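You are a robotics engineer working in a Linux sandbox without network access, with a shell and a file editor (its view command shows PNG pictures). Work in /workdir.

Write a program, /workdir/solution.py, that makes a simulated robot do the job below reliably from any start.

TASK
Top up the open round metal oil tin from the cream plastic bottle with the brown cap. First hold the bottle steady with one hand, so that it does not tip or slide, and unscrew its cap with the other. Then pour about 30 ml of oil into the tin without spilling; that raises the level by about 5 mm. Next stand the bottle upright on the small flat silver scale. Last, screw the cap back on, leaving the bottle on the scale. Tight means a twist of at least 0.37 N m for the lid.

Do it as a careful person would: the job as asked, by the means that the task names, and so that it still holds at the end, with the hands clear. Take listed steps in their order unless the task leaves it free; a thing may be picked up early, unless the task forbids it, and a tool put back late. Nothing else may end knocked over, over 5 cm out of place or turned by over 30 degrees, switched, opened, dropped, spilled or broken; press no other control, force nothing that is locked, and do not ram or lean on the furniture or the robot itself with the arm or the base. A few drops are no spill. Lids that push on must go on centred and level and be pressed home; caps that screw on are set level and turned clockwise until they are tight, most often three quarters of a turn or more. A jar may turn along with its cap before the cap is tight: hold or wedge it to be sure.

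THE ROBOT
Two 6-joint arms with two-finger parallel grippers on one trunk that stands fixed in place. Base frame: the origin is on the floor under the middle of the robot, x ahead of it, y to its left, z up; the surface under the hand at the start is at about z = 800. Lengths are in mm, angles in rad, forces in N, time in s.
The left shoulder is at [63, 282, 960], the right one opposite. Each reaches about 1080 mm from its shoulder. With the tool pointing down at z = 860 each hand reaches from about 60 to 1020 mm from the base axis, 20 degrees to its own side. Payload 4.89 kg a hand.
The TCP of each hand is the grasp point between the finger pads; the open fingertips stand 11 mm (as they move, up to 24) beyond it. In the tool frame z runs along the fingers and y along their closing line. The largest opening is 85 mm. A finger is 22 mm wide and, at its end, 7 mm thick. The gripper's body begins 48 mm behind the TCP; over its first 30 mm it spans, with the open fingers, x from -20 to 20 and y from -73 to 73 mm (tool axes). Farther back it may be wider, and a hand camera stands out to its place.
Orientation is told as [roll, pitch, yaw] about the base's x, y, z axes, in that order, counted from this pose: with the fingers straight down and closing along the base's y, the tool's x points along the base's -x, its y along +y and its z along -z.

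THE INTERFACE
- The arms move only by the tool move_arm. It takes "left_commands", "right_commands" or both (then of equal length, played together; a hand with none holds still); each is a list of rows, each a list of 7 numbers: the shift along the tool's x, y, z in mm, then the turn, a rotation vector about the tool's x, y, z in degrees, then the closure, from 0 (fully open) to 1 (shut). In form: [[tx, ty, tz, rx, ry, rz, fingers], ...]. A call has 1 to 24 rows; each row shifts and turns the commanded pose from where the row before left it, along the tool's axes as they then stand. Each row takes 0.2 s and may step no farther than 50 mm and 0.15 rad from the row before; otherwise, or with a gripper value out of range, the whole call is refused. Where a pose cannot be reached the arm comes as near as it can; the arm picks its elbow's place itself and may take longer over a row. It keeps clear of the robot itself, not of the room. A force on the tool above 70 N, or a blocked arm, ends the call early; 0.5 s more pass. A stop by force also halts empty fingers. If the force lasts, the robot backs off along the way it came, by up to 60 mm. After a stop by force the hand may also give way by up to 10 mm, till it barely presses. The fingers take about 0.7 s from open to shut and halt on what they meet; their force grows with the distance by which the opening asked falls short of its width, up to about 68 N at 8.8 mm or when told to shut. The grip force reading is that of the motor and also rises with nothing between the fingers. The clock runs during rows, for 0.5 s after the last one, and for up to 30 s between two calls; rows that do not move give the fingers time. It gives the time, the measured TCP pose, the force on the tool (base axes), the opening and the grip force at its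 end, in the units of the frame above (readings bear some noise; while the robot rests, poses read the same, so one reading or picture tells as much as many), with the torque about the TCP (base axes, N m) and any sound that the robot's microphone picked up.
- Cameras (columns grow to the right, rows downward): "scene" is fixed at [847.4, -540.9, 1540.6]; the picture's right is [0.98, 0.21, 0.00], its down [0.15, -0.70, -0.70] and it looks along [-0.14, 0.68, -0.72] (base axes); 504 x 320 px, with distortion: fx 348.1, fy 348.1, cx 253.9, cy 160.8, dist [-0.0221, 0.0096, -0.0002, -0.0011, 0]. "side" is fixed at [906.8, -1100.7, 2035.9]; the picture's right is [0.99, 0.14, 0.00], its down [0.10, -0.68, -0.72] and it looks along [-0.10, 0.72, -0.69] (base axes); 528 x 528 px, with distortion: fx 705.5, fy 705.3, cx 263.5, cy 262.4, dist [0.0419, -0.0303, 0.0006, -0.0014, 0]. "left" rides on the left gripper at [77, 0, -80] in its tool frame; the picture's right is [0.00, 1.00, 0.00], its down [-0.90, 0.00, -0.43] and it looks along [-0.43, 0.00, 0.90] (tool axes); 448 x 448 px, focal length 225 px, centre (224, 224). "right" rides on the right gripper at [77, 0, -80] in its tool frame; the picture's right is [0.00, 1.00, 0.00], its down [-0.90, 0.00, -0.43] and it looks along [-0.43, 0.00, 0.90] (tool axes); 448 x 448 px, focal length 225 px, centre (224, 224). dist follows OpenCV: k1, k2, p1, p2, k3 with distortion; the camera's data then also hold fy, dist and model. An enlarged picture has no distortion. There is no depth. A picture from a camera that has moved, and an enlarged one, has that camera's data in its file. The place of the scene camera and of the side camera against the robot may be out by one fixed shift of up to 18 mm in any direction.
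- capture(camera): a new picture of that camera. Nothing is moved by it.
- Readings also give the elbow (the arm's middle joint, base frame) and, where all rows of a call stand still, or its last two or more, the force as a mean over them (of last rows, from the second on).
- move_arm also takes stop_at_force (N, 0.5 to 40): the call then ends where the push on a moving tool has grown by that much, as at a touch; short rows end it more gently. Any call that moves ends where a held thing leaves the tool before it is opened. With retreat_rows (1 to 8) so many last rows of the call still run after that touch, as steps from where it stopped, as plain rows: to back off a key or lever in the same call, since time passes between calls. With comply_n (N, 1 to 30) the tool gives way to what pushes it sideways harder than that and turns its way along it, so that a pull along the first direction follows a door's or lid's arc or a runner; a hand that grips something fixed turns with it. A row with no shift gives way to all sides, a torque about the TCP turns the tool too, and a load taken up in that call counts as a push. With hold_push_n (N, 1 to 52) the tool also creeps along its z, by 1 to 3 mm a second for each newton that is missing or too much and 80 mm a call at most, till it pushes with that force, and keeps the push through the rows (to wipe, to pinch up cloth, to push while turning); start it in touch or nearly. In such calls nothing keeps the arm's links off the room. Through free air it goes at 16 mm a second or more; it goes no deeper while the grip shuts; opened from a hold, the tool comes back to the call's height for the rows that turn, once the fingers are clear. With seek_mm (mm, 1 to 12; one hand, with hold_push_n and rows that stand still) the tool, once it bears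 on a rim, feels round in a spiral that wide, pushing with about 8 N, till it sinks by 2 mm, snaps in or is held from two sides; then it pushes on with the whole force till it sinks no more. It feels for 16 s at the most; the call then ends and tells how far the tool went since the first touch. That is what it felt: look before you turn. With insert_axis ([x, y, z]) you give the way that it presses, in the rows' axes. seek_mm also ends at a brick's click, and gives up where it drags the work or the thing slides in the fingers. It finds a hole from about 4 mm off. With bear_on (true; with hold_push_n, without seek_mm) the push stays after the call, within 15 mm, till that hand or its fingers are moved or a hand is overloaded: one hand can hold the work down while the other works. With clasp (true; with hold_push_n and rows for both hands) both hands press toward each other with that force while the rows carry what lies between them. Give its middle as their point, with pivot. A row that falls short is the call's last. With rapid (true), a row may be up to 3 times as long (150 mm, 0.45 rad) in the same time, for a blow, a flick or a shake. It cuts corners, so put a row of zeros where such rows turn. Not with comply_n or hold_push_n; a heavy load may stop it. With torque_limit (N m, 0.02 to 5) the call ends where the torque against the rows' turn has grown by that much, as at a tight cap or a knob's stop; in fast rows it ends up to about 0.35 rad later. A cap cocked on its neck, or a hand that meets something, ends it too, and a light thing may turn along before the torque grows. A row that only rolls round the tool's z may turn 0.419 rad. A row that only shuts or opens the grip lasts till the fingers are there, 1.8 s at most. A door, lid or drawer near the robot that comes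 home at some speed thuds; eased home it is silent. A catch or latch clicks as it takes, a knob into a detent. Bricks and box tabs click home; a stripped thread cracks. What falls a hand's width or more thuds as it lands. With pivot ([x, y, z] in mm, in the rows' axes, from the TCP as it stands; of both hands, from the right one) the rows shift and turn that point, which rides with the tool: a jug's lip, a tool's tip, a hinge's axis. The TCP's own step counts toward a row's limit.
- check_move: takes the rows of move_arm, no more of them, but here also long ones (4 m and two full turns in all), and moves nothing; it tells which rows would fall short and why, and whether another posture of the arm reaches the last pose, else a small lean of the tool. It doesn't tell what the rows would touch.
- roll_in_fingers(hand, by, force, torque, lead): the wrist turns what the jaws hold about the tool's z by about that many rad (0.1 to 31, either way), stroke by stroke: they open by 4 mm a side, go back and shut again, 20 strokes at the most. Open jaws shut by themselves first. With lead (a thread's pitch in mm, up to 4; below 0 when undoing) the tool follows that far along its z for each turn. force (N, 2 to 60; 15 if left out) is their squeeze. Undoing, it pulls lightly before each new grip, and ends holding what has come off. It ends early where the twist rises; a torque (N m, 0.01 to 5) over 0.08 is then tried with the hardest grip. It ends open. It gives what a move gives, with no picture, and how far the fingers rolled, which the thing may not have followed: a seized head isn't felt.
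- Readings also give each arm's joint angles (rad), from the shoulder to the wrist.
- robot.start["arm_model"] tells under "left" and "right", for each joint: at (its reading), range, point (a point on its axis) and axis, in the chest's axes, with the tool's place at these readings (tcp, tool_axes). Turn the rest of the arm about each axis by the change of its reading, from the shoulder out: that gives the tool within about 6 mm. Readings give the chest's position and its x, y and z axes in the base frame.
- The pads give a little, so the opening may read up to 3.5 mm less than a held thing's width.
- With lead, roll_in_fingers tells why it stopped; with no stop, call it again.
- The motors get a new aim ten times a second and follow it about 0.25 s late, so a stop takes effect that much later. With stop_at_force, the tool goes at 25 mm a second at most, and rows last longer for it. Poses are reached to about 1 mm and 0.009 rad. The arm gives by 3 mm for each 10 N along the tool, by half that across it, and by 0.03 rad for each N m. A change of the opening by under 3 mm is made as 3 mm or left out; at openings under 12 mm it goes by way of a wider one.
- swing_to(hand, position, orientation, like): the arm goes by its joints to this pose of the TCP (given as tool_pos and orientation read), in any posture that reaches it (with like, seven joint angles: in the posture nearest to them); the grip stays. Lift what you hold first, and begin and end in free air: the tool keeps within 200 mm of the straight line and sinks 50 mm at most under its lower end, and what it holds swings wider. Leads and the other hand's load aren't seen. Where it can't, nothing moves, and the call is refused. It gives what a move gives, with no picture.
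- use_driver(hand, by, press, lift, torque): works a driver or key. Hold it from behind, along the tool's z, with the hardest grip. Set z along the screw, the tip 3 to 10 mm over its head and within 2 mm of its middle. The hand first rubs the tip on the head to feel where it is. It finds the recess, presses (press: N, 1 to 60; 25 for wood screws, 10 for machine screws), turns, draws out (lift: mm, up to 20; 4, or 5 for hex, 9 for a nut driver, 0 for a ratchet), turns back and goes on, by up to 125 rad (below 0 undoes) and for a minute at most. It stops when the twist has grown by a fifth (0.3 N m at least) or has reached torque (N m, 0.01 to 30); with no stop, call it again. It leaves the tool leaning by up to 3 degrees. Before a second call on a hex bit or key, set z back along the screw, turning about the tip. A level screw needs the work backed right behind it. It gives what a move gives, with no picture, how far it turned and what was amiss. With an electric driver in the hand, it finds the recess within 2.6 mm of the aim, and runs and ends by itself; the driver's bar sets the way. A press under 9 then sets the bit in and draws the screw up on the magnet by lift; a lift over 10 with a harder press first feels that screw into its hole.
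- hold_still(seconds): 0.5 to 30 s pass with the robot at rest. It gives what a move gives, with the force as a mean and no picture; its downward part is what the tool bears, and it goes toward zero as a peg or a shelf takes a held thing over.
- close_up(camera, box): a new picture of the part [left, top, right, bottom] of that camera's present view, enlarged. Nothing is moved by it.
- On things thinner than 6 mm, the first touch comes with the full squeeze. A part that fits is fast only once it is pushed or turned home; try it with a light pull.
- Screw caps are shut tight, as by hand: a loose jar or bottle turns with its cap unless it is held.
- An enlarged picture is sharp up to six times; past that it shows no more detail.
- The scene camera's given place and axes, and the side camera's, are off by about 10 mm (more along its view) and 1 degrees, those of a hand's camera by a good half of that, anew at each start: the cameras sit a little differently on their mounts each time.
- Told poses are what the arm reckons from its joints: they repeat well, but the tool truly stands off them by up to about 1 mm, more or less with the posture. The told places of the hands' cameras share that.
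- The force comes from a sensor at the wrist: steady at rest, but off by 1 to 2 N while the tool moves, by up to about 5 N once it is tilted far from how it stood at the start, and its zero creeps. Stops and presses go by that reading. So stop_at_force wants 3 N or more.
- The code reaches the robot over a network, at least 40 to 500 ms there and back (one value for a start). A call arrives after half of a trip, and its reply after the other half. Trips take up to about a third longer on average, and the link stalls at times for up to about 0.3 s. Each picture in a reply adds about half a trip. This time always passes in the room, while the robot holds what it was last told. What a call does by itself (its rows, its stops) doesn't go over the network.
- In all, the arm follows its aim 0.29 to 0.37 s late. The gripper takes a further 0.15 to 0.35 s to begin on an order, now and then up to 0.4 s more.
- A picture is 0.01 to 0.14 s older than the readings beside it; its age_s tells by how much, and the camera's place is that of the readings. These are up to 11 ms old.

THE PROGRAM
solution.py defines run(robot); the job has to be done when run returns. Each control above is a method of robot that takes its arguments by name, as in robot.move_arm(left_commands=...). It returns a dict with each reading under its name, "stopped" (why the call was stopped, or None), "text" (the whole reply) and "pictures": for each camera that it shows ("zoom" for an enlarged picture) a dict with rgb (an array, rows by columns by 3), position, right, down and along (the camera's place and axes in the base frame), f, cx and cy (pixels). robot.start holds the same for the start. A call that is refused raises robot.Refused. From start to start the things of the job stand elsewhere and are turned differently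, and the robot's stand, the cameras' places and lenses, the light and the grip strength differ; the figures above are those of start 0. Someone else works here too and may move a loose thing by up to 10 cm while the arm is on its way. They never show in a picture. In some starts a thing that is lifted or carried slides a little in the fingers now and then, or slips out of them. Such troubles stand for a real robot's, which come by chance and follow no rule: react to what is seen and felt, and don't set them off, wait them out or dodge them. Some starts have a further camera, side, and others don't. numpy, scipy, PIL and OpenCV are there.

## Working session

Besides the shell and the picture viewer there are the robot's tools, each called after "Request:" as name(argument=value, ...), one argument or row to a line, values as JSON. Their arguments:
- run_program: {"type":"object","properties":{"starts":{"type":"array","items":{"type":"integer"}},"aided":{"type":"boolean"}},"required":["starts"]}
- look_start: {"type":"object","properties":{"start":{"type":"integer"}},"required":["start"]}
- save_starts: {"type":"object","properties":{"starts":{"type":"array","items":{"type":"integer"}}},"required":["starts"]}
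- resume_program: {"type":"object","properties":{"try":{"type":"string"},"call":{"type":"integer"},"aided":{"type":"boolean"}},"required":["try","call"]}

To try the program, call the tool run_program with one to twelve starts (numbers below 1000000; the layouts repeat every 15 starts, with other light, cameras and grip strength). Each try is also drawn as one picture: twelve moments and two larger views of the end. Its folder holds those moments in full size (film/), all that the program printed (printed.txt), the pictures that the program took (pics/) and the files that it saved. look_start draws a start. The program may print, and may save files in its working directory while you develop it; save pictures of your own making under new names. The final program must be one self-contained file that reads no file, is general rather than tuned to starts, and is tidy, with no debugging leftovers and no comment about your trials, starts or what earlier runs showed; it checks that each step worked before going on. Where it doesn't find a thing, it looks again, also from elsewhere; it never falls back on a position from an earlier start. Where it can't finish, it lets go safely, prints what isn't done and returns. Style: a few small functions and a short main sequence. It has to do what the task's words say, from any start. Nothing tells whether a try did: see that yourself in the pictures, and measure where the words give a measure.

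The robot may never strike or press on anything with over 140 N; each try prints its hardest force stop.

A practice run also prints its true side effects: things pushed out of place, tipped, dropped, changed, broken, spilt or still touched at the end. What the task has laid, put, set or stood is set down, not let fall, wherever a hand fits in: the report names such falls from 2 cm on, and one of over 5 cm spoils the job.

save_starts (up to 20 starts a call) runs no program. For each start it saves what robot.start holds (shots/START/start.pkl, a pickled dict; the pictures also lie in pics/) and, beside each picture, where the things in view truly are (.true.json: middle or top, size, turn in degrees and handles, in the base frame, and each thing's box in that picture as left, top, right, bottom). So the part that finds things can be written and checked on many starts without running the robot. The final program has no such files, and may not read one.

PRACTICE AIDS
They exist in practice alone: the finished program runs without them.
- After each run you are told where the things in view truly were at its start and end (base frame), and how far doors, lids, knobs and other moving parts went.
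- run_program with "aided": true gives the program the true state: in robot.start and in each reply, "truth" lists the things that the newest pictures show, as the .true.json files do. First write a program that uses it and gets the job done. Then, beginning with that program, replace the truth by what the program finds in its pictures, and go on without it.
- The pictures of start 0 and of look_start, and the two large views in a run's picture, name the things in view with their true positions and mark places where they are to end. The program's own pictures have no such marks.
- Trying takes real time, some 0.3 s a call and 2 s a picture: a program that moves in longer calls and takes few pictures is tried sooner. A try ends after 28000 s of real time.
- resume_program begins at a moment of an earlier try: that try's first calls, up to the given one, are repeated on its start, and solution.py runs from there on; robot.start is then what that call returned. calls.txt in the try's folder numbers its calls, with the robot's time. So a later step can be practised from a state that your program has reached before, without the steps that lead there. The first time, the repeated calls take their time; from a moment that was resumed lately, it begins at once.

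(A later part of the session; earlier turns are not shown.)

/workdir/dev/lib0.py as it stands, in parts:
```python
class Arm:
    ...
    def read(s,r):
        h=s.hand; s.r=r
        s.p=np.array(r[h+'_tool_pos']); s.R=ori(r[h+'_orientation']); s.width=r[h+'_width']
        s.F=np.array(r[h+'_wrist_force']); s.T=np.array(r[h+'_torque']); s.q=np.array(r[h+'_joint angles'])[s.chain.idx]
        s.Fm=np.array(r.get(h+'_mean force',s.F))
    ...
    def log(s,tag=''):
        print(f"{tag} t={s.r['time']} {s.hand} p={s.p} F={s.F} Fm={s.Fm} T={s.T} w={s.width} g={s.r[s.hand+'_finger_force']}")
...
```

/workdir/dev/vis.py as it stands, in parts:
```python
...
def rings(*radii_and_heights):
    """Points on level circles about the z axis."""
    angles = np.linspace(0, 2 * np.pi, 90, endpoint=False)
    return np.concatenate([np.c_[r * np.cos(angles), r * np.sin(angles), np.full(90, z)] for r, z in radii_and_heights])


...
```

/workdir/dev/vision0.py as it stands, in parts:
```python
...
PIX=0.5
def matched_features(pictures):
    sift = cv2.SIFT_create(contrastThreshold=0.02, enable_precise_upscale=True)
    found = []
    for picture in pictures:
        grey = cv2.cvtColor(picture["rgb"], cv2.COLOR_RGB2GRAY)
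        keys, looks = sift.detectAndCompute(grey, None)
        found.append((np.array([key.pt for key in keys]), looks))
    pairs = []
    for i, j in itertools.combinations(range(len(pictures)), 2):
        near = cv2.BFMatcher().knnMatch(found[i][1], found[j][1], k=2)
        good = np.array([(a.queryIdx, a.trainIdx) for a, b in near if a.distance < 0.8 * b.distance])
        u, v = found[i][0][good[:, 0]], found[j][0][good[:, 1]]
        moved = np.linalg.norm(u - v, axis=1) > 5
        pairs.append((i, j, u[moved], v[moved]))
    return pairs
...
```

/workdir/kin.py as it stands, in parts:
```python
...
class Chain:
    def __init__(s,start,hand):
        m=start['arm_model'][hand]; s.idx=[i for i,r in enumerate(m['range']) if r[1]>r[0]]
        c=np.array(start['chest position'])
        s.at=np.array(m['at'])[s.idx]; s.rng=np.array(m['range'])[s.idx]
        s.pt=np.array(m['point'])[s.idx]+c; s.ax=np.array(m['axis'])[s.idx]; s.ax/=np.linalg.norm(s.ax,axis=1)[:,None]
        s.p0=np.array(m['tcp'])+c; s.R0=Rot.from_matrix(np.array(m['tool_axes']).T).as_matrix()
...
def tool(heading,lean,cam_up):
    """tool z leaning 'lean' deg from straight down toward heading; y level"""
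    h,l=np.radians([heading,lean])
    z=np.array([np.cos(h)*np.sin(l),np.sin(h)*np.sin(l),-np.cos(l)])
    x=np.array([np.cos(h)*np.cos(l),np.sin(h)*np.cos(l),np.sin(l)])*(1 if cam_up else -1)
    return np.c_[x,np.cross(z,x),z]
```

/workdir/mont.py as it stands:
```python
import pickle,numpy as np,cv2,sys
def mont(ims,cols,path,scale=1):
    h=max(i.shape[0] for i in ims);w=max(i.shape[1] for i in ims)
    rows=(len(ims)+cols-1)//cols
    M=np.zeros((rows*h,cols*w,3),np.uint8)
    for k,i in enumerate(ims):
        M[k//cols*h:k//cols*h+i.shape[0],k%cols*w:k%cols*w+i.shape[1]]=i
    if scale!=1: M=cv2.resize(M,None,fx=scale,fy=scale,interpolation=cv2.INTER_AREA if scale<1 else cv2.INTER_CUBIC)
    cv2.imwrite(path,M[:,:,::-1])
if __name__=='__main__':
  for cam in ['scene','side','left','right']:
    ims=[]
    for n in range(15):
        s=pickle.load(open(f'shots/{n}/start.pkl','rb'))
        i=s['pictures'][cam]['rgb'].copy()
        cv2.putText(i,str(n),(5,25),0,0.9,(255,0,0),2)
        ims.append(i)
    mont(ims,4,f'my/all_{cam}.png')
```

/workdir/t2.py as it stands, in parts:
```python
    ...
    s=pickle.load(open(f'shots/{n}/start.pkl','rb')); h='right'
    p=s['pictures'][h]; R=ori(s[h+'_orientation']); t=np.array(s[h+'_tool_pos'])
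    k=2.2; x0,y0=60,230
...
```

```bash
mkdir -p /workdir/src && cd /workdir && cat > src/main.py <<'E'
"""Tops up the oil tin from the bottle, stands the bottle on the scale and screws its cap back on.

The left hand holds and carries the bottle; the right hand works the cap and watches the oil.
All things are found in the hand cameras' pictures. Lengths are in mm and angles in degrees.
The place of a thing is the middle of its foot; that of a cap is the foot of a bottle that it would shut.
"""
from collections import namedtuple

import cv2
import numpy as np
from scipy.optimize import least_squares
from scipy.signal import fftconvolve
from scipy.spatial.transform import Rotation

UP = np.array([0.0, 0.0, 1.0])
TOOL_DOWN = np.diag([-1.0, 1.0, -1.0])
CAMERA_IN_TOOL = np.array([77.0, 0.0, -80.0])
TABLE = 800.0
BOTTLE_WIDTH, GRIP_HEIGHT, MOUTH_HEIGHT = 54.0, 83.0, 158.0
CAP_WIDTH, CAP_MIDDLE, CAP_PITCH = 29.5, 153.0, 5.0
TIN_INSIDE = 44.0
DOSE_ML = 30.0
TIGHT_NM = 0.45


class Trouble(Exception):
    """A step did not work."""


# ---------------------------------------------------------------- geometry

def turn(axis, degrees):
    return Rotation.from_rotvec(np.multiply(axis, degrees), degrees=True).as_matrix()


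def toward(heading):
    return turn(UP, heading)[:, 0]


def bearing(vector):
    return np.degrees(np.arctan2(vector[1], vector[0]))


def tool_axes(heading, lean, camera_on_top):
    """Fingers that lean from straight down toward the heading and close along a level line."""
    return turn(UP, heading) @ turn([0, 1, 0], -lean) @ TOOL_DOWN @ turn(UP, 180 * camera_on_top)


def rings(*radii_and_heights):
    """Points on level circles about the z axis."""
    angles = np.radians(np.arange(2, 360, 4))
    return np.concatenate([np.c_[r * np.cos(angles), r * np.sin(angles), np.full(90, z)] for r, z in radii_and_heights])


def slab(length, width, corner, height):
    """Points round a level rectangle with rounded corners."""
    circle = rings((corner, height))
    return circle + np.sign(circle) * [length / 2 - corner, width / 2 - corner, 0]


def placed(body, pose):
    """The body's points at a pose: a place, and a heading if the body isn't round."""
    return body @ turn(UP, pose[3:].sum()).T + pose[:3]


# ---------------------------------------------------------------- what the things look like

def ramp(value, none, full):
    return np.clip((value - none) / (full - none), 0, 1)


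def brightness(rgb):
    return np.log(rgb + 20)


def tints(rgb):
    """How much redder than green, and how much greener than blue, each pixel is."""
    red, green, blue = np.moveaxis(np.log(rgb + 8), -1, 0)
    return red - green, green - blue


def cap_brown(rgb):
    return ramp(np.minimum(*tints(rgb)), 0.05, 0.45)


def oil_olive(rgb):
    red, yellow = tints(rgb)
    return ramp(yellow - 2 * np.abs(red), 0.1, 0.3)


def display_mint(rgb):
    red, yellow = tints(rgb)
    return ramp(red, -0.04, -0.09) * ramp(red, -0.35, -0.25) * ramp(yellow, -0.08, -0.02) * ramp(rgb[..., 1], 70, 110)


# body: points whose hull is the outline; edges: the image that shows that outline, to so many mm;
# colour: what shows on the top face, and on what share of it; headings: the ways it may be turned.
Thing = namedtuple("Thing", "name body edges sharpness colour share headings", defaults=(None, None, None))
BOTTLE = Thing("bottle", rings((14, 161), (15, 160), (15, 141), (14.3, 140)), cap_brown, 0.6, cap_brown, 0.9)
COLLAR = Thing("bottle's collar", rings((14.3, 142), (15, 141), (14.3, 140)), cap_brown, 0.6)
CAP = Thing("cap", rings((14, 161), (15, 160), (15, 145)), cap_brown, 0.6)
TIN = Thing("tin", rings((44.5, 40)), brightness, 2.0, oil_olive, 0.15)
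SCALE = Thing("scale", slab(220, 166, 18, 18), brightness, 5.0, display_mint, 0.015, range(-90, 90, 5))


# ---------------------------------------------------------------- vision

class View:
    """A picture with its camera's place, corrected for the camera's mount and colour cast."""

    def __init__(self, picture, mount, white=1.0):
        told = np.c_[picture["right"], picture["down"], picture["along"]]
        self.rgb = (picture["rgb"] / white).astype(np.float32)
        self.place = picture["position"] + told @ mount[:3]
        self.axes = told @ turn(mount[3:], 1)
        self.f, self.centre = picture["f"], np.array([picture["cx"], picture["cy"]]) - 0.5

    def project(self, points):
        local = (points - self.place) @ self.axes
        return self.centre + self.f * local[..., :2] / np.maximum(local[..., 2:], 1.0)

    def colours(self, points):
        return sample(self.rgb, self.project(points))


def sample(image, pixels):
    """The image's values at a table of pixels; NaN outside it."""
    return cv2.remap(image, pixels.astype(np.float32), None, cv2.INTER_LINEAR, borderValue=(np.nan,) * 3)


def find_edges(image, pixels, normals, reach):
    """The strongest edge along each pixel's normal, and its strength. A grey image has to fall there."""
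    steps = np.linspace(-reach, reach, 41)
    lines = pixels[:, None] + steps[:, None] * normals[:, None]
    half = max(0.7, reach / 16) * normals[:, None]
    fall = np.nan_to_num(sample(image, lines - half) - sample(image, lines + half))
    strength = (np.linalg.norm(fall, axis=2) if fall.ndim == 3 else np.maximum(fall, 0)) + 1e-6
    best = np.argmax(strength * (1 - 0.6 * (steps / reach) ** 2), axis=1)
    weights = strength ** 3 * (np.abs(steps - steps[best, None]) <= max(1.0, reach / 12))
    return pixels + (weights @ steps / weights.sum(1))[:, None] * normals, strength.max(1)


def outline(view, body, count=72):
    """Evenly spaced points on the outline of a convex body, as blends of its points, and the normals there."""
    pixels = view.project(body)
    hull = cv2.convexHull(pixels.astype(np.float32), returnPoints=False)[:, 0]
    hull = np.r_[hull, hull[0]]
    sides = np.diff(pixels[hull], axis=0)
    ends = np.r_[0, np.cumsum(np.linalg.norm(sides, axis=1))]
    at = np.interp((np.arange(count) + 0.5) / count * ends[-1], ends, np.arange(len(ends)))
    side, part = at.astype(int), at[:, None] % 1
    points = np.eye(len(body))
    normals = sides[side][:, ::-1] * [1, -1]
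    return (1 - part) * points[hull[side]] + part * points[hull[side + 1]], normals / np.hypot(*normals.T)[:, None]


def fit_outline(view, thing, pose):
    """Moves the thing till its outline lies on edges. Gives its pose and the share of the outline that fits."""
    image = thing.edges(view.rgb)
    scale = view.f / np.linalg.norm(placed(thing.body, pose).mean(0) - view.place)
    for reach in np.maximum(2.0, scale * np.geomspace(12, thing.sharpness, 6)):
        blend, normals = outline(view, placed(thing.body, pose))
        points = blend @ thing.body
        edges, strength = find_edges(image, view.project(placed(points, pose)), normals, reach)
        weights = np.minimum(1, strength / np.percentile(strength, 60))

        def misses(step):
            return ((view.project(placed(points, pose + step)) - edges) * normals).sum(1)

        pose = pose + least_squares(lambda step: np.r_[weights * misses(step), 0.02 * step], 0 * pose,
                                    loss="cauchy", f_scale=reach / 6).x
    return pose, np.mean((np.abs(misses(0)) < reach / 3) & (weights > 0.15))


def edge_directions(image, faint):
    """Each pixel's edge as a complex number whose angle is twice its direction; edges over faint count as 1."""
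    slope = np.nan_to_num(np.atleast_3d(cv2.Sobel(image, -1, 1, 0) + 1j * cv2.Sobel(image, -1, 0, 1)))
    return (slope ** 2).sum(2) / ((np.abs(slope) ** 2).sum(2) + faint ** 2)


def spot(views, thing, cell=2.5):
    """The likeliest poses on the bench of a thing's top face, from its edges and colour as seen from above."""
    top = thing.body[:, 2].max()
    x, y = np.mgrid[400:1150:cell, -450:450:cell]
    plans = [view.colours(np.dstack([x, y, np.full_like(x, TABLE + top)])) for view in views]
    edges = np.mean([edge_directions(cv2.GaussianBlur(brightness(plan), (0, 0), 1.5), 0.2) for plan in plans], axis=0)
    colour = np.mean([np.nan_to_num(thing.colour(plan)) for plan in plans], axis=0)
    size = int(np.hypot(*thing.body[:, :2].T).max() / cell) + 3
    headings, scores = thing.headings or [0], []
    for heading in headings:
        corners = (thing.body[:90] @ turn(UP, heading).T)[:, 1::-1] / cell + size
        face = cv2.fillConvexPoly(np.zeros((2 * size + 1,) * 2, np.float32), np.int32(16 * corners), 1, shift=4)
        border = edge_directions(face, 2)
        scores.append(fftconvolve(edges, border.conj() / np.abs(border).sum(), "same").real
                      * ramp(fftconvolve(colour, face / face.sum(), "same"), 0, thing.share))
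    scores = np.array(scores)
    for _ in range(3):
        k, i, j = np.unravel_index(scores.argmax(), scores.shape)
        note("   spot", thing.name, x[i, j], y[i, j], headings[k], round(scores.max(), 3))  # DEV
        if scores[k, i, j] > 0.03:
            yield np.array([x[i, j], y[i, j], TABLE, headings[k]][:4 if thing.headings else 3])
        scores[:, np.hypot(x - x[i, j], y - y[i, j]) < size * cell / 2] = 0


def pad_edges():
    """Points on the silhouettes of the open finger pads in the tool frame, each with its edge's run and outside."""
    edges = [((11, 43.5, 8), (11, 47.5, 8), (0, 0, 1), 8),
             ((5, 42.6, 11), (-5, 42.6, 11), (0, -1, 0), 8),
             ((-11, 42.6, 4), (-11, 42.6, -22), (0, -1, 0), 14)]
    one = np.array([(point, np.subtract(end, start), outside)
                    for start, end, outside, count in edges for point in np.linspace(start, end, count)])
    return np.concatenate([one, one * [1, -1, 1]]).transpose(1, 0, 2)


def calibrate(pictures, place, axes):
    """A hand camera's mount error, from where it shows its own fingers, and its colour cast."""
    brightest = np.max([picture["rgb"] for picture in pictures], axis=0).astype(np.float32)
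    dark = -brightness(brightest.mean(2))
    points, runs, outsides = pad_edges() @ axes.T
    points += place
    told = View(pictures[-1], np.zeros(6))
    normals = (told.project(points + 0.01 * runs) - told.project(points))[:, ::-1] * [1, -1]
    outward = np.sign(((told.project(points + outsides) - told.project(points)) * normals).sum(1))
    normals *= (outward / np.hypot(*normals.T))[:, None]
    shifts = np.mgrid[-20:21:1.5, -20:21:1.5, -20:21:1.5].reshape(3, -1).T
    pixels = told.project(points - (shifts @ told.axes.T)[:, None])
    contrast = np.clip(sample(dark, pixels - 2.5 * normals) - sample(dark, pixels + 2.5 * normals), -1, 0.5)
    mount = np.r_[shifts[np.nanargmax(contrast.mean(1))], 0, 0, 0]
    for reach in (5, 3, 2):
        edges, _ = find_edges(dark, View(pictures[-1], mount).project(points), normals, reach)
        mount = least_squares(lambda m: np.r_[((View(pictures[-1], m).project(points) - edges) * normals).sum(1),
                                              m[3:] * [3, 3, 1]], mount, loss="soft_l1", f_scale=0.3).x
    light = brightest[brightest.mean(2) > np.median(brightest)]
    return mount, np.median(light / light.mean(1, keepdims=True), axis=0)


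def oil_depth(view, tin):
    """How far under the rim the oil stands: where the tin's far wall darkens."""
    depths = np.arange(4, 39, 0.05)
    wall = TIN_INSIDE * np.array([toward(bearing(tin - view.place) + side) for side in range(-45, 46)])
    red = brightness(view.colours(tin + wall + (40 - depths)[:, None, None] * UP))[..., 0]
    fall = np.maximum(np.median(np.nan_to_num(red[:-20] - red[20:]), axis=1), 0)
    weights = fall ** 3 * (np.abs(depths[10:-10] - depths[10 + fall.argmax()]) < 1.2)
    return weights @ depths[10:-10] / (weights.sum() + 1e-9)


# ---------------------------------------------------------------- the arms

class Arm:
    """One arm with its gripper and its camera."""

    def __init__(self, robot, hand):
        self.robot, self.hand = robot, hand
        self.mount, self.white, self.closure = np.zeros(6), 1.0, 0.0
        self.read(robot.start)

    def read(self, reply):
        self.place, angles, self.force, self.torque, self.width = (
            np.array(reply[f"{self.hand}_{key}"]) for key in ("tool_pos", "orientation", "wrist_force", "torque", "width"))
        self.force = np.array(reply.get(f"{self.hand}_mean force", self.force))
        self.axes = Rotation.from_euler("xyz", angles).as_matrix() @ TOOL_DOWN
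        self.picture = None
        trace(self, reply)  # DEV
        return reply["stopped"]

    def rows(self, poses, step, degrees):
        rows, place, axes = [], self.place, self.axes
        for new_place, new_axes in poses:
            spin = Rotation.from_matrix(axes.T @ new_axes).as_rotvec(degrees=True)
            count = int(max(np.linalg.norm(new_place - place) / step, np.linalg.norm(spin) / degrees) + 0.999) or 1
            rows += [np.r_[(new_place - place) @ axes @ turn(spin, k / count) / count, spin / count, self.closure].tolist()
                     for k in range(count)]
            place, axes = new_place, new_axes
        return rows

    def move(self, *poses, step=40, degrees=7.5, **limits):
        """Goes through poses (place, axes); tells whether one of the limits ended the move."""
        rows = self.rows(poses, step, degrees)
        for first in range(0, len(rows), 24):
            stopped = self.read(self.robot.move_arm(**{f"{self.hand}_commands": rows[first:first + 24]}, **limits))
            if stopped and not limits:
                raise Trouble(stopped)
            if stopped:
                return True
        return False

    def shift(self, by, **options):
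        return self.move((self.place + by, self.axes), **options)

    def rest(self, rows=3):
        self.move(*[(self.place, self.axes)] * rows)

    def open_to(self, width):
        self.closure = 1 - width / 85
        self.rest(1)

    def reaches(self, pose):
        reply = self.robot.check_move(**{f"{self.hand}_commands": self.rows([pose], 200, 30)})
        return not any("fall short" in key for key in reply)

    def look(self):
        self.picture = self.robot.capture(camera=self.hand)["pictures"][self.hand]
        return View(self.picture, self.mount, self.white)

    def close_up(self, points):
        """An enlarged view of the points, or None if they are out of sight."""
        pixels = (self.look() if self.picture is None else View(self.picture, self.mount)).project(points)
        middle, half = pixels.mean(0), max(38, 0.75 * np.ptp(pixels, axis=0).max())
        size = self.picture["rgb"].shape[1::-1]
        if np.any(middle < 0) or np.any(middle > size):
            return None
        box = np.r_[np.maximum(middle - half, 0), np.minimum(middle + half, size)].astype(int).tolist()
        return View(self.robot.close_up(camera=self.hand, box=box)["pictures"]["zoom"], self.mount, self.white)


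LOOKOUTS = {"left": [((620, 310, 1080), -48, 58), ((560, 150, 1080), 5, 62), ((560, 230, 1090), -22, 45)],
            "right": [((640, -280, 1100), 50, 35), ((560, -30, 1130), -5, 35), ((560, -220, 1150), 25, 28)]}
CAMERA_ON_TOP_POSTURE = [-0.4, 0.3, 0.0, 1.6, -0.8, -0.6, -1.0]


def lookout(arm, number):
    place, heading, lean = LOOKOUTS[arm.hand][number]
    return np.array(place, float), tool_axes(heading, lean, arm.hand == "left")


def measure(arm, thing, guess, leeway=12):
    """The thing's pose from a close-up round the guess, or None if it isn't there."""
    view = arm.close_up(placed(thing.body, guess))
    if view is None:
        return None
    pose, share = fit_outline(view, thing, guess)
    show(arm, view, thing, guess, pose, share)  # DEV
    return pose if share > 0.5 and abs(pose[2] - guess[2]) < leeway else None


def search(arms, thing, views=()):
    """The thing's pose from the views at hand, or else from new ones taken from one lookout after another."""
    views = list(views) or [arm.look() for arm in arms]
    for number in range(4):
        for guess in spot(views, thing):
            for arm in arms:
                pose = measure(arm, thing, guess)
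                if pose is not None:
                    return pose
        if number < 3:
            for arm in arms:
                arm.move((arm.place + max(0, 1080 - arm.place[2]) * UP, arm.axes), lookout(arm, number))
            views = views[-2:] + [arm.look() for arm in arms]
    raise Trouble(f"the {thing.name} was not found")


# ---------------------------------------------------------------- holding the bottle and the cap

def side_heading(foot):
    """The heading from which the left hand takes a bottle that stands there."""
    return bearing(foot - [60, 420, 0])


def bottle_hold(foot, back=0, rise=0):
    heading = side_heading(foot)
    return foot + (GRIP_HEIGHT + rise) * UP - back * toward(heading), tool_axes(heading, 80, True)


def cap_hold(foot, heading, rise=0):
    axes = tool_axes(heading, 25, False)
    return foot + (CAP_MIDDLE + rise) * UP - 11 * axes[:, 2], axes


def stroke_headings(right, foot):
    """The headings between which the right hand can turn the cap, clear of the left hand; None if out of reach."""
    first = side_heading(foot) + 45
    for stroke in (60, 45, 30):
        if right.reaches(cap_hold(foot, first + stroke + 3, 45)):
            return first, first + stroke
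    return None


def grip(arm, width, name):
    arm.open_to(0)
    if abs(arm.width - width) > 3:
        raise Trouble(f"the {name} is not between the fingers")


def twist(arm, foot, angle, pitch=CAP_PITCH, degrees=7.5, **limits):
    """Turns the hand about the bottle's axis, following the thread; tells whether a limit stopped it."""
    angles = np.linspace(0, angle, int(abs(angle) / degrees + 0.999) + 1)[1:]
    poses = [(foot + turn(UP, a) @ (arm.place - foot) + a / 360 * pitch * UP, turn(UP, a) @ arm.axes) for a in angles]
    return arm.move(*poses, **limits)


def comes_off(right):
    """Whether the cap follows a light pull."""
    right.rest()
    before = right.force[2]
    right.shift(4 * UP, step=2)
    right.rest()
    note("   pull", round(right.force[2] - before, 1))  # DEV
    if before - right.force[2] < 2.5 and right.force[2] > -4:
        return True
    right.move((right.place - 0 * UP, right.axes))
    return False


class Job:
    def __init__(self, robot):
        self.robot = robot
        self.left, self.right = Arm(robot, "left"), Arm(robot, "right")
        self.bottle = self.tin = self.scale = None


# ---------------------------------------------------------------- the steps

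def find_things(job):
    left, right = job.left, job.right
    pictures = {arm: [job.robot.start["pictures"][arm.hand]] for arm in (left, right)}
    for number in range(3):
        for arm in (right, left):
            place, axes = lookout(arm, number)
            if arm is left and number == 0:
                angles = Rotation.from_matrix(axes @ TOOL_DOWN).as_euler("xyz")
                job.robot.swing_to(hand="left", position=place.tolist(), orientation=angles.tolist(), like=CAMERA_ON_TOP_POSTURE)
                left.rest(1)
            else:
                arm.move((place, axes))
            arm.look()
            pictures[arm].append(arm.picture)
    views = []
    for arm in (left, right):
        arm.mount, arm.white = calibrate(pictures[arm], arm.place, arm.axes)
        note(arm.hand, "mount", arm.mount, arm.white)  # DEV
        views += [View(picture, arm.mount, arm.white) for picture in pictures[arm][1:]]
    job.bottle = search((left, right), BOTTLE, views)
    job.tin = search((left, right), TIN, views)
    job.scale = search((right, left), SCALE, views)


def hold_bottle(job):
    left = job.left
    for _ in range(4):
        for back, rise in ((130, 130), (85, 30), (45, 5), (0, 0)):
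            left.move(bottle_hold(job.bottle, back, rise))
            seen = measure(left, BOTTLE, job.bottle)
            if seen is None or np.linalg.norm(seen - job.bottle) > (8 if back < 50 else 25):
                break
            job.bottle = seen
        else:
            left.move(bottle_hold(job.bottle))
            return grip(left, BOTTLE_WIDTH, "bottle")
        left.move(bottle_hold(job.bottle, max(back, 85), max(rise, 30)), bottle_hold(job.bottle, 130, 130))
        job.bottle = search((left,), BOTTLE)
    raise Trouble("the bottle did not stay in place")
E
cat > dev/debug.py <<'E'

np.set_printoptions(precision=2, suppress=True, linewidth=200)
_LOG = open("log.txt", "w")
_T = [0.0, 0]


def note(*a):
    print(f"{_T[0]:6.1f}", *a, file=_LOG, flush=True)


def trace(arm, reply):
    _T[0] = reply["time"]
    extra = {k: str(v)[:90] for k, v in reply.items() if not k.startswith(("left_", "right_", "chest")) and k not in ("time", "text", "stopped", "pictures", "truth", "arm_model") and "allow a turn" not in k}
    note("      .", arm.hand[0], arm.place, "F", arm.force, "T", arm.torque, "w", arm.width, (reply["stopped"] or "")[:110], extra or "")


def show(arm, view, thing, guess, pose, share):
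    _T[1] += 1
    note("   fit", _T[1], arm.hand, thing.name, pose, "d", pose - guess, round(share, 2))
    im = np.clip(view.rgb, 0, 255).astype(np.uint8).copy()
    for p, c in ((guess, (255, 0, 255)), (pose, (0, 255, 0))):
        b, _ = outline(view, placed(thing.body, p))
        for u in view.project(b @ placed(thing.body, p))[::1 if p is pose else 3]:
            cv2.circle(im, tuple(int(round(v)) for v in np.clip(u, -999, 999)), 1, c, -1)
    cv2.putText(im, f"{_T[1]} {arm.hand[0]} {thing.name} {share:.2f}", (4, 16), 0, 0.55, (255, 0, 0), 2)
    cv2.imwrite(f"fit{_T[1]:03}.jpg", im[:, :, ::-1])
    import pickle
    pickle.dump((view.rgb.astype(np.float16), view.place, view.axes, view.f, view.centre, thing.name, guess), open(f"fit{_T[1]:03}.pkl", "wb"))
E
cat > t14.py <<'E'
import glob,pickle,time,sys
exec(open('src/main.py').read()); np.set_printoptions(precision=2,suppress=True,linewidth=200)
exec(open('kin.py').read().split('class')[0]); exec('def tool'+open('kin.py').read().split('def tool')[1])
print(np.abs(tool(20,30,True)-tool_axes(20,30,True)).max(),np.abs(tool(20,30,False)-tool_axes(20,30,False)).max())
S=[]
def note(*a): S.append(a[-1])
for d in sorted(glob.glob('runs/00[89]_*'),key=lambda s:int(s.split('start')[1])):
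    D=pickle.load(open(d+'/data.pkl','rb')); T={}; views=[]
    for k in D: T.update({t['name']:t for t in D[k]['truth']})
    for h in('left','right'):
        m,w=calibrate([D[h+str(k)]['pic'] for k in range(4)],D[h+'3']['p'],D[h+'3']['R']); views+=[View(D[h+str(k)]['pic'],m,w) for k in(1,2,3)]
    txt=''; t0=time.time()
    for th,c in((BOTTLE,T['lid']['centre']),(TIN,T['open oil tin']['centre']),(SCALE,np.array(T['small parts scale pan']['top'])-[18,0,0])):
        S.clear(); g=list(spot(views,th)); txt+=f' | {g[0][:2]-c[:2]} {g[0][3:]} {np.array(S)}'
    print(f'{d[9:]:8}',txt,round(time.time()-t0,1))
E
python t14.py
```

```text
1.1102230246251565e-16 1.1102230246251565e-16
start0    | [-4.5 -4.5] [] [0.24 0.05 0.05] | [ 0.5 -3. ] [] [0.36 0.14 0.13] | [ 2.5 -2.5] [0.] [0.66 0.44 0.39] 0.4
start1    | [-3. -1.] [] [0.36 0.09 0.05] | [6.  1.5] [] [0.48 0.26 0.13] | [0. 0.] [0.] [0.67 0.45 0.38] 0.4
start2    | [-0.5 -0.5] [] [0.34 0.09 0.04] | [ 0. -1.] [] [0.65 0.28 0.28] | [0.  2.5] [0.] [0.74 0.47 0.38] 0.4
start3    | [-1. -1.] [] [0.13 0.03 0.03] | [2.5 1. ] [] [0.69 0.21 0.16] | [-2.5  2.5] [0.] [0.66 0.41 0.22] 0.4
start4    | [ 1.  -0.5] [] [0.29 0.07 0.05] | [2. 4.] [] [0.52 0.19 0.12] | [-2.5  2.5] [0.] [0.65 0.45 0.38] 0.4
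start5    | [-1.5 -0.5] [] [0.22 0.07 0.03] | [ 0.5 -1. ] [] [0.64 0.28 0.21] | [-2.5  2.5] [0.] [0.59 0.41 0.4 ] 0.4
start6    | [ 0.5 -0.5] [] [0.28 0.07 0.04] | [ 2.5 -0.5] [] [0.51 0.31 0.23] | [-2.5  0. ] [0.] [0.7  0.4  0.34] 0.4
start7    | [-0.5 -1. ] [] [0.17 0.06 0.02] | [ 3.5 -0.5] [] [0.61 0.28 0.22] | [0.  2.5] [0.] [0.7  0.47 0.37] 0.4
start8    | [-3.5 -0.5] [] [0.26 0.05 0.02] | [ 1. -2.] [] [0.57 0.31 0.21] | [-2.5  0. ] [0.] [0.56 0.39 0.35] 0.4
start10   | [-1.5 -1. ] [] [0.23 0.11 0.08] | [-5.  1.] [] [0.43 0.37 0.26] | [2.5 0. ] [0.] [0.6  0.39 0.36] 0.4
start11   | [-3.5 -2. ] [] [0.3  0.03 0.03] | [-3.5 -3. ] [] [0.55 0.23 0.16] | [-12.5   2.5] [0.] [0.55 0.32 0.29] 0.4
start12   | [-1.  -2.5] [] [0.31 0.05 0.04] | [2.5 0. ] [] [0.57 0.26 0.21] | [-2.5  0. ] [0.] [0.69 0.44 0.42] 0.4
start13   | [-4.  0.] [] [0.33 0.09 0.02] | [-5.  1.] [] [0.5  0.25 0.18] | [0. 0.] [0.] [0.66 0.46 0.38] 0.4
start14   | [-1.5  0. ] [] [0.15 0.03 0.02] | [3.5 0. ] [] [0.62 0.31 0.19] | [0. 0.] [0.] [0.72 0.47 0.32] 0.4
```

```bash
cd /workdir && python - <<'E'
s=open('src/main.py').read()
s=s.replace('''    right.move((right.place - 0 * UP, right.axes))
    return False''','''    right.shift(-4 * UP)
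    return False''')
s+='''

def unscrew_cap(job):
    right = job.right
    strokes = stroke_headings(right, job.bottle)
    if strokes is None:
        raise Trouble("the cap is out of reach")
    first, last = strokes
    right.open_to(48)
    right.move(cap_hold(job.bottle, first, 120), cap_hold(job.bottle, first, 35))
    cap = measure(right, BOTTLE, job.bottle)
    if cap is None:
        raise Trouble("the cap was not seen on the bottle")
    for _ in range(16):
        right.move(cap_hold(cap, first), step=15)
        grip(right, CAP_WIDTH, "cap")
        twist(right, cap, last - first, degrees=5)
        cap = cap + (last - first) / 360 * CAP_PITCH * UP
        if comes_off(right):
            break
        right.open_to(48)
    else:
        raise Trouble("the cap did not come off")
    right.shift(18 * UP, step=6)
    neck, held = measure(right, COLLAR, job.bottle), measure(right, CAP, cap + 22 * UP)
    if neck is None or held is None or abs(right.width - CAP_WIDTH) > 3:
        raise Trouble("the cap is not in the hand")
    note("REF", (held - neck) @ turn(UP, last), "cap in hand", (held - cap - 22 * UP) @ turn(UP, last))  # DEV
    right.move(cap_hold(job.bottle, last, 120), lookout(right, 0))


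POUR_HEADING = 3


def pour_pose(tin, roll):
    """The left hand's pose for a roll of the bottle, its mouth low over the tin from 40 degrees on."""
    upright = tool_axes(POUR_HEADING, 80, True)
    axes = upright @ turn(UP, roll)
    along = axes @ upright.T @ UP
    lowest = np.interp(roll, [25, 50], [70, 28])
    mouth = tin + max(97, lowest + MOUTH_HEIGHT * along[2] + BOTTLE_WIDTH / 2 * np.hypot(*along[:2])) * UP
    mouth += np.interp(roll, [0, 40], [112, 12]) * toward(POUR_HEADING + 90)
    return mouth - (MOUTH_HEIGHT - GRIP_HEIGHT) * along, axes


def tin_lookout(tin):
    axes = tool_axes(55, 33, False)
    return tin - 235 * toward(55) + 215 * UP - axes @ CAMERA_IN_TOOL, axes


def tilt(left, tin, start, end):
    rolls = np.linspace(start, end, int(abs(end - start) / 7) + 2)[1:]
    left.move(*[pour_pose(tin, roll) for roll in rolls])


def pour_oil(job):
    left, right = job.left, job.right
    left.shift(70 * UP, step=15)
    measure(left, COLLAR, left.place - GRIP_HEIGHT * UP)  # DEV
    left.move(pour_pose(job.tin, 0), step=25)
    right.move(tin_lookout(job.tin))
    tin = job.tin = measure(right, TIN, job.tin)

    def depth():
        d = oil_depth(right.close_up(placed(TIN.body, tin)), tin)
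        return d
    start = depth()
    def poured(tag):
        v = (start - depth()) * np.pi * TIN_INSIDE ** 2 / 1000
        note("POUR", tag, round(roll, 1), round(v, 2))
        return v
    note("DEPTH", start)
    roll = 45
    tilt(left, tin, 0, roll)
    while poured("seek") < 0.7 and roll < 120:
        tilt(left, tin, roll, roll + 2)
        roll += 2
    v = 0
    while v < 27 and roll < 120:
        for k in range(6):
            left.rest(2)
            v = poured("hold")
            if v > 27:
                break
        else:
            tilt(left, tin, roll, roll + 1.5)
            roll += 1.5
            v = poured("step")
    tilt(left, tin, roll, roll - 14)
    roll -= 14
    for k in range(3):
        poured("back")
        left.rest(5)
    tilt(left, tin, roll, 0)
    poured("end")
    measure(right, TIN, job.tin)  # DEV
    measure(left, COLLAR, left.place - GRIP_HEIGHT * UP)  # DEV
    right.move(lookout(right, 0))


def stand_on_scale(job):
    left, right = job.left, job.right
    job.scale = search((right,), SCALE)
    spot = np.r_[job.scale[:2], TABLE + 18] - 10 * toward(side_heading(job.scale[:3]))
    left.move(bottle_hold(spot, 0, 55), bottle_hold(spot, 0, 15), step=25)
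    if not left.shift(-30 * UP, step=1.5, stop_at_force=3):
        raise Trouble("the bottle did not meet the scale")
    left.open_to(66)
    foot = measure(left, COLLAR, spot)
    if foot is None:
        raise Trouble("the bottle does not stand on the scale")
    job.bottle = foot
    weigh(job)  # DEV
    left.move(bottle_hold(foot))
    grip(left, BOTTLE_WIDTH, "bottle")


def screw_cap_on(job):
    right = job.right
    first, last = stroke_headings(right, job.bottle)
    right.move(cap_hold(job.bottle, last, 120), cap_hold(job.bottle, last, 26))
    for _ in range(4):
        neck = measure(right, COLLAR, job.bottle)
        held = measure(right, CAP, right.place + 11 * right.axes[:, 2] - CAP_MIDDLE * UP)
        if neck is None or held is None:
            raise Trouble("cap and neck were not both seen")
        miss = neck + 26 * UP - held
        note("ALIGN", miss)  # DEV
        if np.hypot(*miss[:2]) < 0.3:
            break
        right.shift(miss)
    above = right.place[2] - (held - neck)[2]
    right.shift(-10 * UP)
    right.shift(-18 * UP, step=1.5, stop_at_force=4)
    note("SEAT", right.place[2] - above)  # DEV
    cap = neck + (right.place[2] - above) * UP
    for _ in range(14):
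        right.rest()
        loose = right.torque[2]
        if twist(right, cap, first - last, degrees=2.5, torque_limit=0.35):
            break
        cap = cap - (last - first) / 360 * CAP_PITCH * UP
        right.open_to(48)
        right.move(cap_hold(cap, last))
        grip(right, CAP_WIDTH, "cap")
    for _ in range(6):
        twist(right, cap, -1)
        right.rest()
        note("TIGHT", right.torque[2] - loose, cap - neck)  # DEV
    right.open_to(48)
    right.shift(60 * UP)
    measure(job.left, BOTTLE, job.bottle)  # DEV


def let_go(job):
    left, right = job.left, job.right
    right.move((right.place + 60 * UP, right.axes), lookout(right, 0))
    left.open_to(85)
    left.move(bottle_hold(job.bottle, 85, 30), bottle_hold(job.bottle, 130, 130))


def weigh(job):
    job.right.move(cap_hold(job.scale[:3] + [-150, -150, 0], 40, 60))
    v = job.right.close_up(job.scale[:3] + [-86, 0, 0] + rings((40, 18)))
    cv2.imwrite(f"weigh{int(_T[0]):04}.jpg", np.clip(v.rgb, 0, 255).astype(np.uint8)[::-1, ::-1, ::-1])
    job.right.move(lookout(job.right, 0))


def lift(job):
    job.left.shift(70 * UP, step=15)


def run(robot):
    job = Job(robot)
    for step in (find_things, hold_bottle, unscrew_cap, lift, stand_on_scale, pour_oil, stand_on_scale, screw_cap_on, let_go):
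        note("==", step.__name__)
        step(job)
'''
open('src/main.py','w').write(s)
E
cat > build.py <<'E'
import sys
s=open('src/main.py').read()
if len(sys.argv)>1 and sys.argv[1]=='final':
    s=''.join(l for l in s.splitlines(True) if not l.rstrip().endswith('# DEV'))
else:
    s+=open('dev/debug.py').read()
    for extra in sys.argv[1:]: s+='\n'+open(extra).read()
open('solution.py','w').write(s); compile(s,'solution.py','exec')
E
python build.py
```

```text
(no output)
```

Request:
run_program(
  starts=[5],
)

```text
start 5: the program crashed; ended at 127 s after 86 calls; force stops 0; side effects: oil bottle/cap is still touched; picture: runs/010_start5/film.png
truly, at the start (base frame, mm): bottle of rust guard oil middle [789.0, 53.0, 879.0], turned -107.0 degrees; open oil tin middle [942.0, 131.0, 820.0], turned 132.0 degrees; small parts scale pan top [953.0, -100.0, 818.0], turned -90.0 degrees; cleaning sponge middle [640.0, -180.0, 816.0]; round boring tool bit middle [527.0, -15.0, 806.0], turned -90.0 degrees; lid middle [789.0, 53.0, 953.0], turned -107.0 degrees; round boring tool bit middle [617.0, -15.0, 806.0], turned -90.0 degrees; steel parts tray middle [550.0, 145.0, 817.0], turned -90.0 degrees; spanner middle [793.0, -120.0, 804.0], turned -89.0 degrees
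truly, at the end (base frame, mm): bottle of rust guard oil middle [921.0, -96.0, 897.0], turned -107.0 degrees; open oil tin middle [942.0, 131.0, 820.0], turned 132.0 degrees; small parts scale pan top [953.0, -100.0, 818.0], turned -90.0 degrees; lid middle [643.0, -275.0, 1090.0], turned 164.0 degrees; small parts scale middle [935.0, -100.0, 809.0], turned -90.0 degrees; small parts scale tare button middle [849.0, -155.0, 819.0], slid to -0.0 (shut 0.0, open 2.0); spanner middle [793.0, -120.0, 804.0], turned -89.0 degrees; cleaning sponge middle [640.0, -180.0, 816.0]; feed bracket with lead screw middle [1024.0, -396.0, 845.0], turned 10.0 degrees; bearing ring of the feed bracket middle [1073.0, -372.0, 846.0], turned to 0.0 degrees (shut 0.0, open 360.0); round boring tool bit middle [617.0, -15.0, 806.0], turned -90.0 degrees; oiling brush middle [600.0, -500.0, 808.0], turned -90.0 degrees; nozzle of the short torch neck middle [810.0, -482.0, 809.0], turned -148.0 degrees; wing nut of the short-handled threaded sleeve middle [1051.0, -466.0, 836.0], turned to -0.3 degrees (shut -1440.0, open 7743.0); nozzle of the long torch neck middle [796.0, -510.0, 809.0], turned -128.0 degrees; round boring tool bit middle [527.0, -15.0, 806.0], turned -90.0 degrees
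truly, parts that move: small parts scale tare button slides from 0 (shut) to 2 (open) mm: -0 at the start, -0 to -0 on the way, -0 at the end; bearing ring of the feed bracket turns from 0 (shut) to 360 (open) degrees: 0 at the start, 0 to 0 on the way, 0 at the end; wing nut of the short-handled threaded sleeve turns from -1440 (shut) to 7743 (open) degrees: -0.3 at the start, -0.3 to -0.3 on the way, -0.3 at the end
Traceback (most recent call last):
  File "solution.py", line 628, in run
    step(job)
    ~~~~^^^^^
  File "solution.py", line 562, in stand_on_scale
    raise Trouble("the bottle does not stand on the scale")
<run_path>.Trouble: the bottle does not stand on the scale
```

```bash
cd /workdir && cat > fm.py <<'E'
import sys,cv2,glob
from mont import mont
d=glob.glob(f'runs/{sys.argv[1]}*')[0]; fs=sorted(glob.glob(d+'/fit*.jpg'))
if len(sys.argv)>4: fs=[f'{d}/fit{int(k):03}.jpg' if k.isdigit() else glob.glob(f'{d}/{k}')[0] for k in sys.argv[4:]]
ims=[cv2.imread(f)[:,:,::-1] for f in fs]; ims=[cv2.resize(i,None,fx=448/max(i.shape),fy=448/max(i.shape)) for i in ims]
mont(ims,int(sys.argv[2]),'my/a.png',float(sys.argv[3]))
E
grep -v '   \. ' runs/010_start5/log.txt; tail -12 runs/010_start5/log.txt; python fm.py 010 5 0.7
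```

```text
   0.0 == find_things
  18.1 left mount [0.67 2.   2.64 0.11 0.09 0.75] [1.05 1.01 0.94]
  18.1 right mount [-2.98  1.59 -2.8   0.04  0.57  0.33] [1.05 1.01 0.95]
  18.1    spot bottle 787.5 52.5 0 0.308
  18.1    fit 1 left bottle [788.63  53.95 800.28] d [1.13 1.45 0.28] 0.67
  18.1    spot tin 942.5 130.0 0 0.645
  18.1    fit 2 left tin [947.38 130.11 795.85] d [ 4.88  0.11 -4.15] 0.97
  18.1    spot scale 932.5 -97.5 0 0.625
  18.1    fit 3 right scale [ 927.39 -102.49  802.9    -0.2 ] d [-5.11 -4.99  2.9  -0.2 ] 0.93
  18.1 == hold_bottle
  22.2    fit 4 left bottle [789.19  53.58 800.14] d [ 0.56 -0.37 -0.14] 0.85
  24.5    fit 5 left bottle [789.38  52.6  799.57] d [ 0.19 -0.98 -0.57] 0.86
  26.5    fit 6 left bottle [789.16  52.37 799.6 ] d [-0.21 -0.23  0.02] 0.89
  28.6    fit 7 left bottle [789.18  52.16 799.55] d [ 0.01 -0.21 -0.05] 0.89
  33.0 == unscrew_cap
  38.3    fit 8 right bottle [789.53  51.85 800.52] d [ 0.35 -0.31  0.97] 0.82
  49.9    pull -5.3
  64.6    pull -7.2
  79.5    pull -7.6
  94.7    pull -5.6
 109.6    pull 0.1
 111.1    fit 9 right bottle's collar [788.68  52.6  800.21] d [-0.5   0.44  0.66] 0.65
 111.1    fit 10 right cap [789.62  55.78 823.12] d [ 0.09  3.94 -3.57] 0.68
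 111.1 REF [ 3.31 -0.27 22.91] cap in hand [ 3.87  0.72 -3.57]
 115.6 == lift
 117.5 == stand_on_scale
 117.5    spot scale 927.5 -100.0 0 0.791
 117.5    fit 11 right scale [ 929.92 -102.29  801.32   -0.18] d [ 2.42 -2.29  1.32 -0.18] 0.96
 126.2    fit 12 left bottle's collar [1073.82 -185.45  711.58] d [ 152.47  -88.31 -106.42] 0.49
 111.1    fit 10 right cap [789.62  55.78 823.12] d [ 0.09  3.94 -3.57] 0.68
 111.1 REF [ 3.31 -0.27 22.91] cap in hand [ 3.87  0.72 -3.57]
 115.6       . r [ 639.1 -280.  1099.1] F [ 0.6 -0.4  0. ] T [0.02 0.08 0.02] w 29.2  
 115.6 == lift
 117.5       . l [788.9  52.4 951.9] F [-1.   0.3 -3.8] T [-0.22 -0.35  0.04] w 53.5  
 117.5 == stand_on_scale
 117.5    spot scale 927.5 -100.0 0 0.791
 117.5    fit 11 right scale [ 929.92 -102.29  801.32   -0.18] d [ 2.42 -2.29  1.32 -0.18] 0.96
 121.3       . l [921.9 -97.2 916. ] F [-0.7 -0.1 -2.9] T [-0.16 -0.2   0.11] w 53.5  
 124.7       . l [922.5 -97.1 900.5] F [-1.   0.4 -0.7] T [-0.23 -0.18  0.05] w 53.5 stopped in row 13 (left hand): the force on the tool changed by as much as was asked; the commanded pose now l {'stopped in row 13 (left hand)': 'the force on the tool changed by as much as was asked; the commanded pose now lies on the '}
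 126.2       . l [922.5 -97.1 900.5] F [-0.92  0.52 -1.24] T [-0.22 -0.2   0.04] w 65.5  
 126.2    fit 12 left bottle's collar [1073.82 -185.45  711.58] d [ 152.47  -88.31 -106.42] 0.49
```

View /workdir/my/a.png

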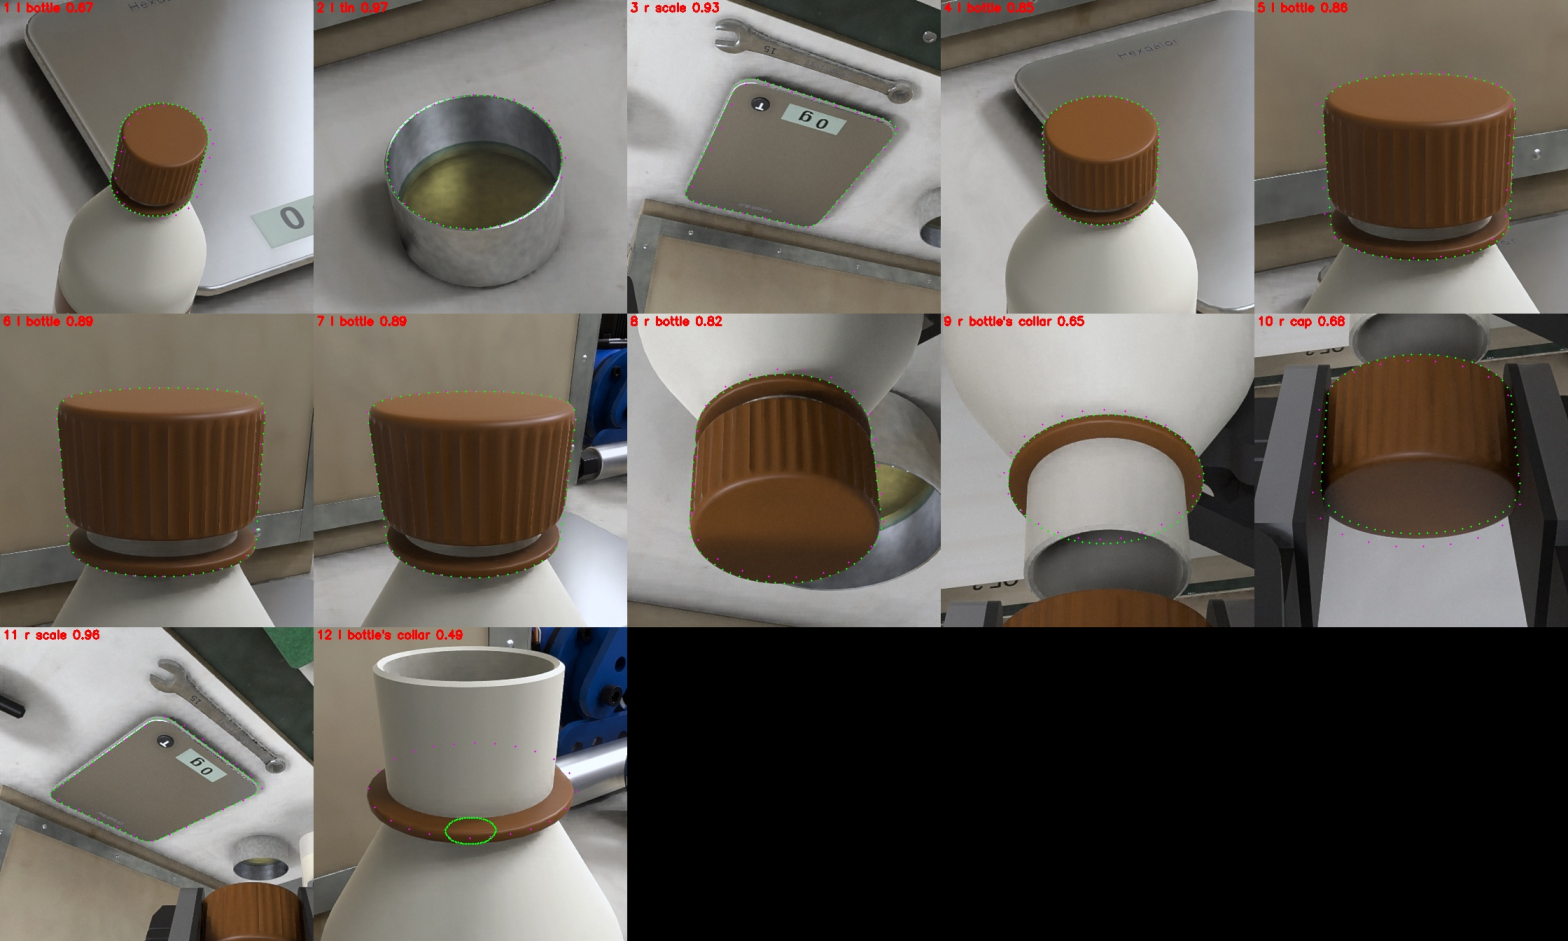

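```bash
cd /workdir && python - <<'E'
s=open('src/main.py').read()
s=s.replace('''# body: points whose hull is the outline; edges: the image that shows that outline, to so many mm;
# colour: what shows on the top face, and on what share of it; headings: the ways it may be turned.
Thing = namedtuple("Thing", "name body edges sharpness colour share headings", defaults=(None, None, None))''','''# body: points whose hull is the outline; edges: the image that shows that outline, to so many mm;
# colour: what shows on the top face, and on what share of it; headings: the ways it may be turned;
# cover: points whose hull hides a part of the outline.
Thing = namedtuple("Thing", "name body edges sharpness colour share headings cover", defaults=(None,) * 4)''')
s=s.replace('''(14.3, 140)), cap_brown, 0.6)
CAP''','''(14.3, 140)), cap_brown, 0.6,
               cover=rings((13, 143), (13.5, 160)))
CAP''')
s=s.replace('''        points = blend @ thing.body
''','''        points = blend @ thing.body
        if thing.cover is not None:
            cover = cv2.convexHull(view.project(placed(thing.cover, pose)).astype(np.float32))
            seen = [cv2.pointPolygonTest(cover, tuple(pixel), False) < 0 for pixel in view.project(placed(points, pose))]
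            points, normals = points[seen], normals[seen]
''')
open('src/main.py','w').write(s)
E
cat > ld.py <<'E'
import glob,pickle,time,sys
exec(open('src/main.py').read()); np.set_printoptions(precision=2,suppress=True,linewidth=200)
from mont import mont
def note(*a): pass
TH={t.name:t for t in globals().values() if isinstance(t,Thing)}
def load(f):
    rgb,p,a,ff,c,name,g=pickle.load(open(f,'rb')); v=View.__new__(View); v.rgb,v.place,v.axes,v.f,v.centre=rgb.astype(np.float32),p,a,ff,c
    return v,TH.get(name),g
def draw(v,th,p,k=2,gamma=0.6):
    im=cv2.resize((255*(np.clip(v.rgb,0,255)/255)**gamma).astype(np.uint8),None,fx=k,fy=k,interpolation=cv2.INTER_CUBIC); b,_=outline(v,placed(th.body,p))
    for u in v.project(b@placed(th.body,p)): cv2.circle(im,tuple(int(x) for x in np.clip((u+.5)*k,-999,2999)),1,(0,255,0),-1)
    return im
E
cat > t15.py <<'E'
exec(open('ld.py').read())
ims=[]
for n in(9,12):
    v,th,g=load(f'runs/010_start5/fit{n:03}.pkl'); p,q=fit_outline(v,th,g); print(p,q); ims.append(draw(v,th,p))
v,th,g=load(f'runs/010_start5/fit010.pkl')
for e in(brightness,lambda rgb:ramp(np.log((rgb[...,0]+2)/(rgb[...,2]+2)),0.05,0.5)):
    t=th._replace(edges=e); p,q=fit_outline(v,t,g); print(p-g,q); ims.append(draw(v,th,p))
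mont(ims,2,'my/a.png',0.8)
E
python t15.py
```

```text
[788.74  52.94 799.87] 1.0
[921.35 -96.83 817.34] 0.9318181818181818
[-0.33  2.05 -2.05] 0.6388888888888888
[-0.26  0.94 -1.68] 0.7361111111111112
```

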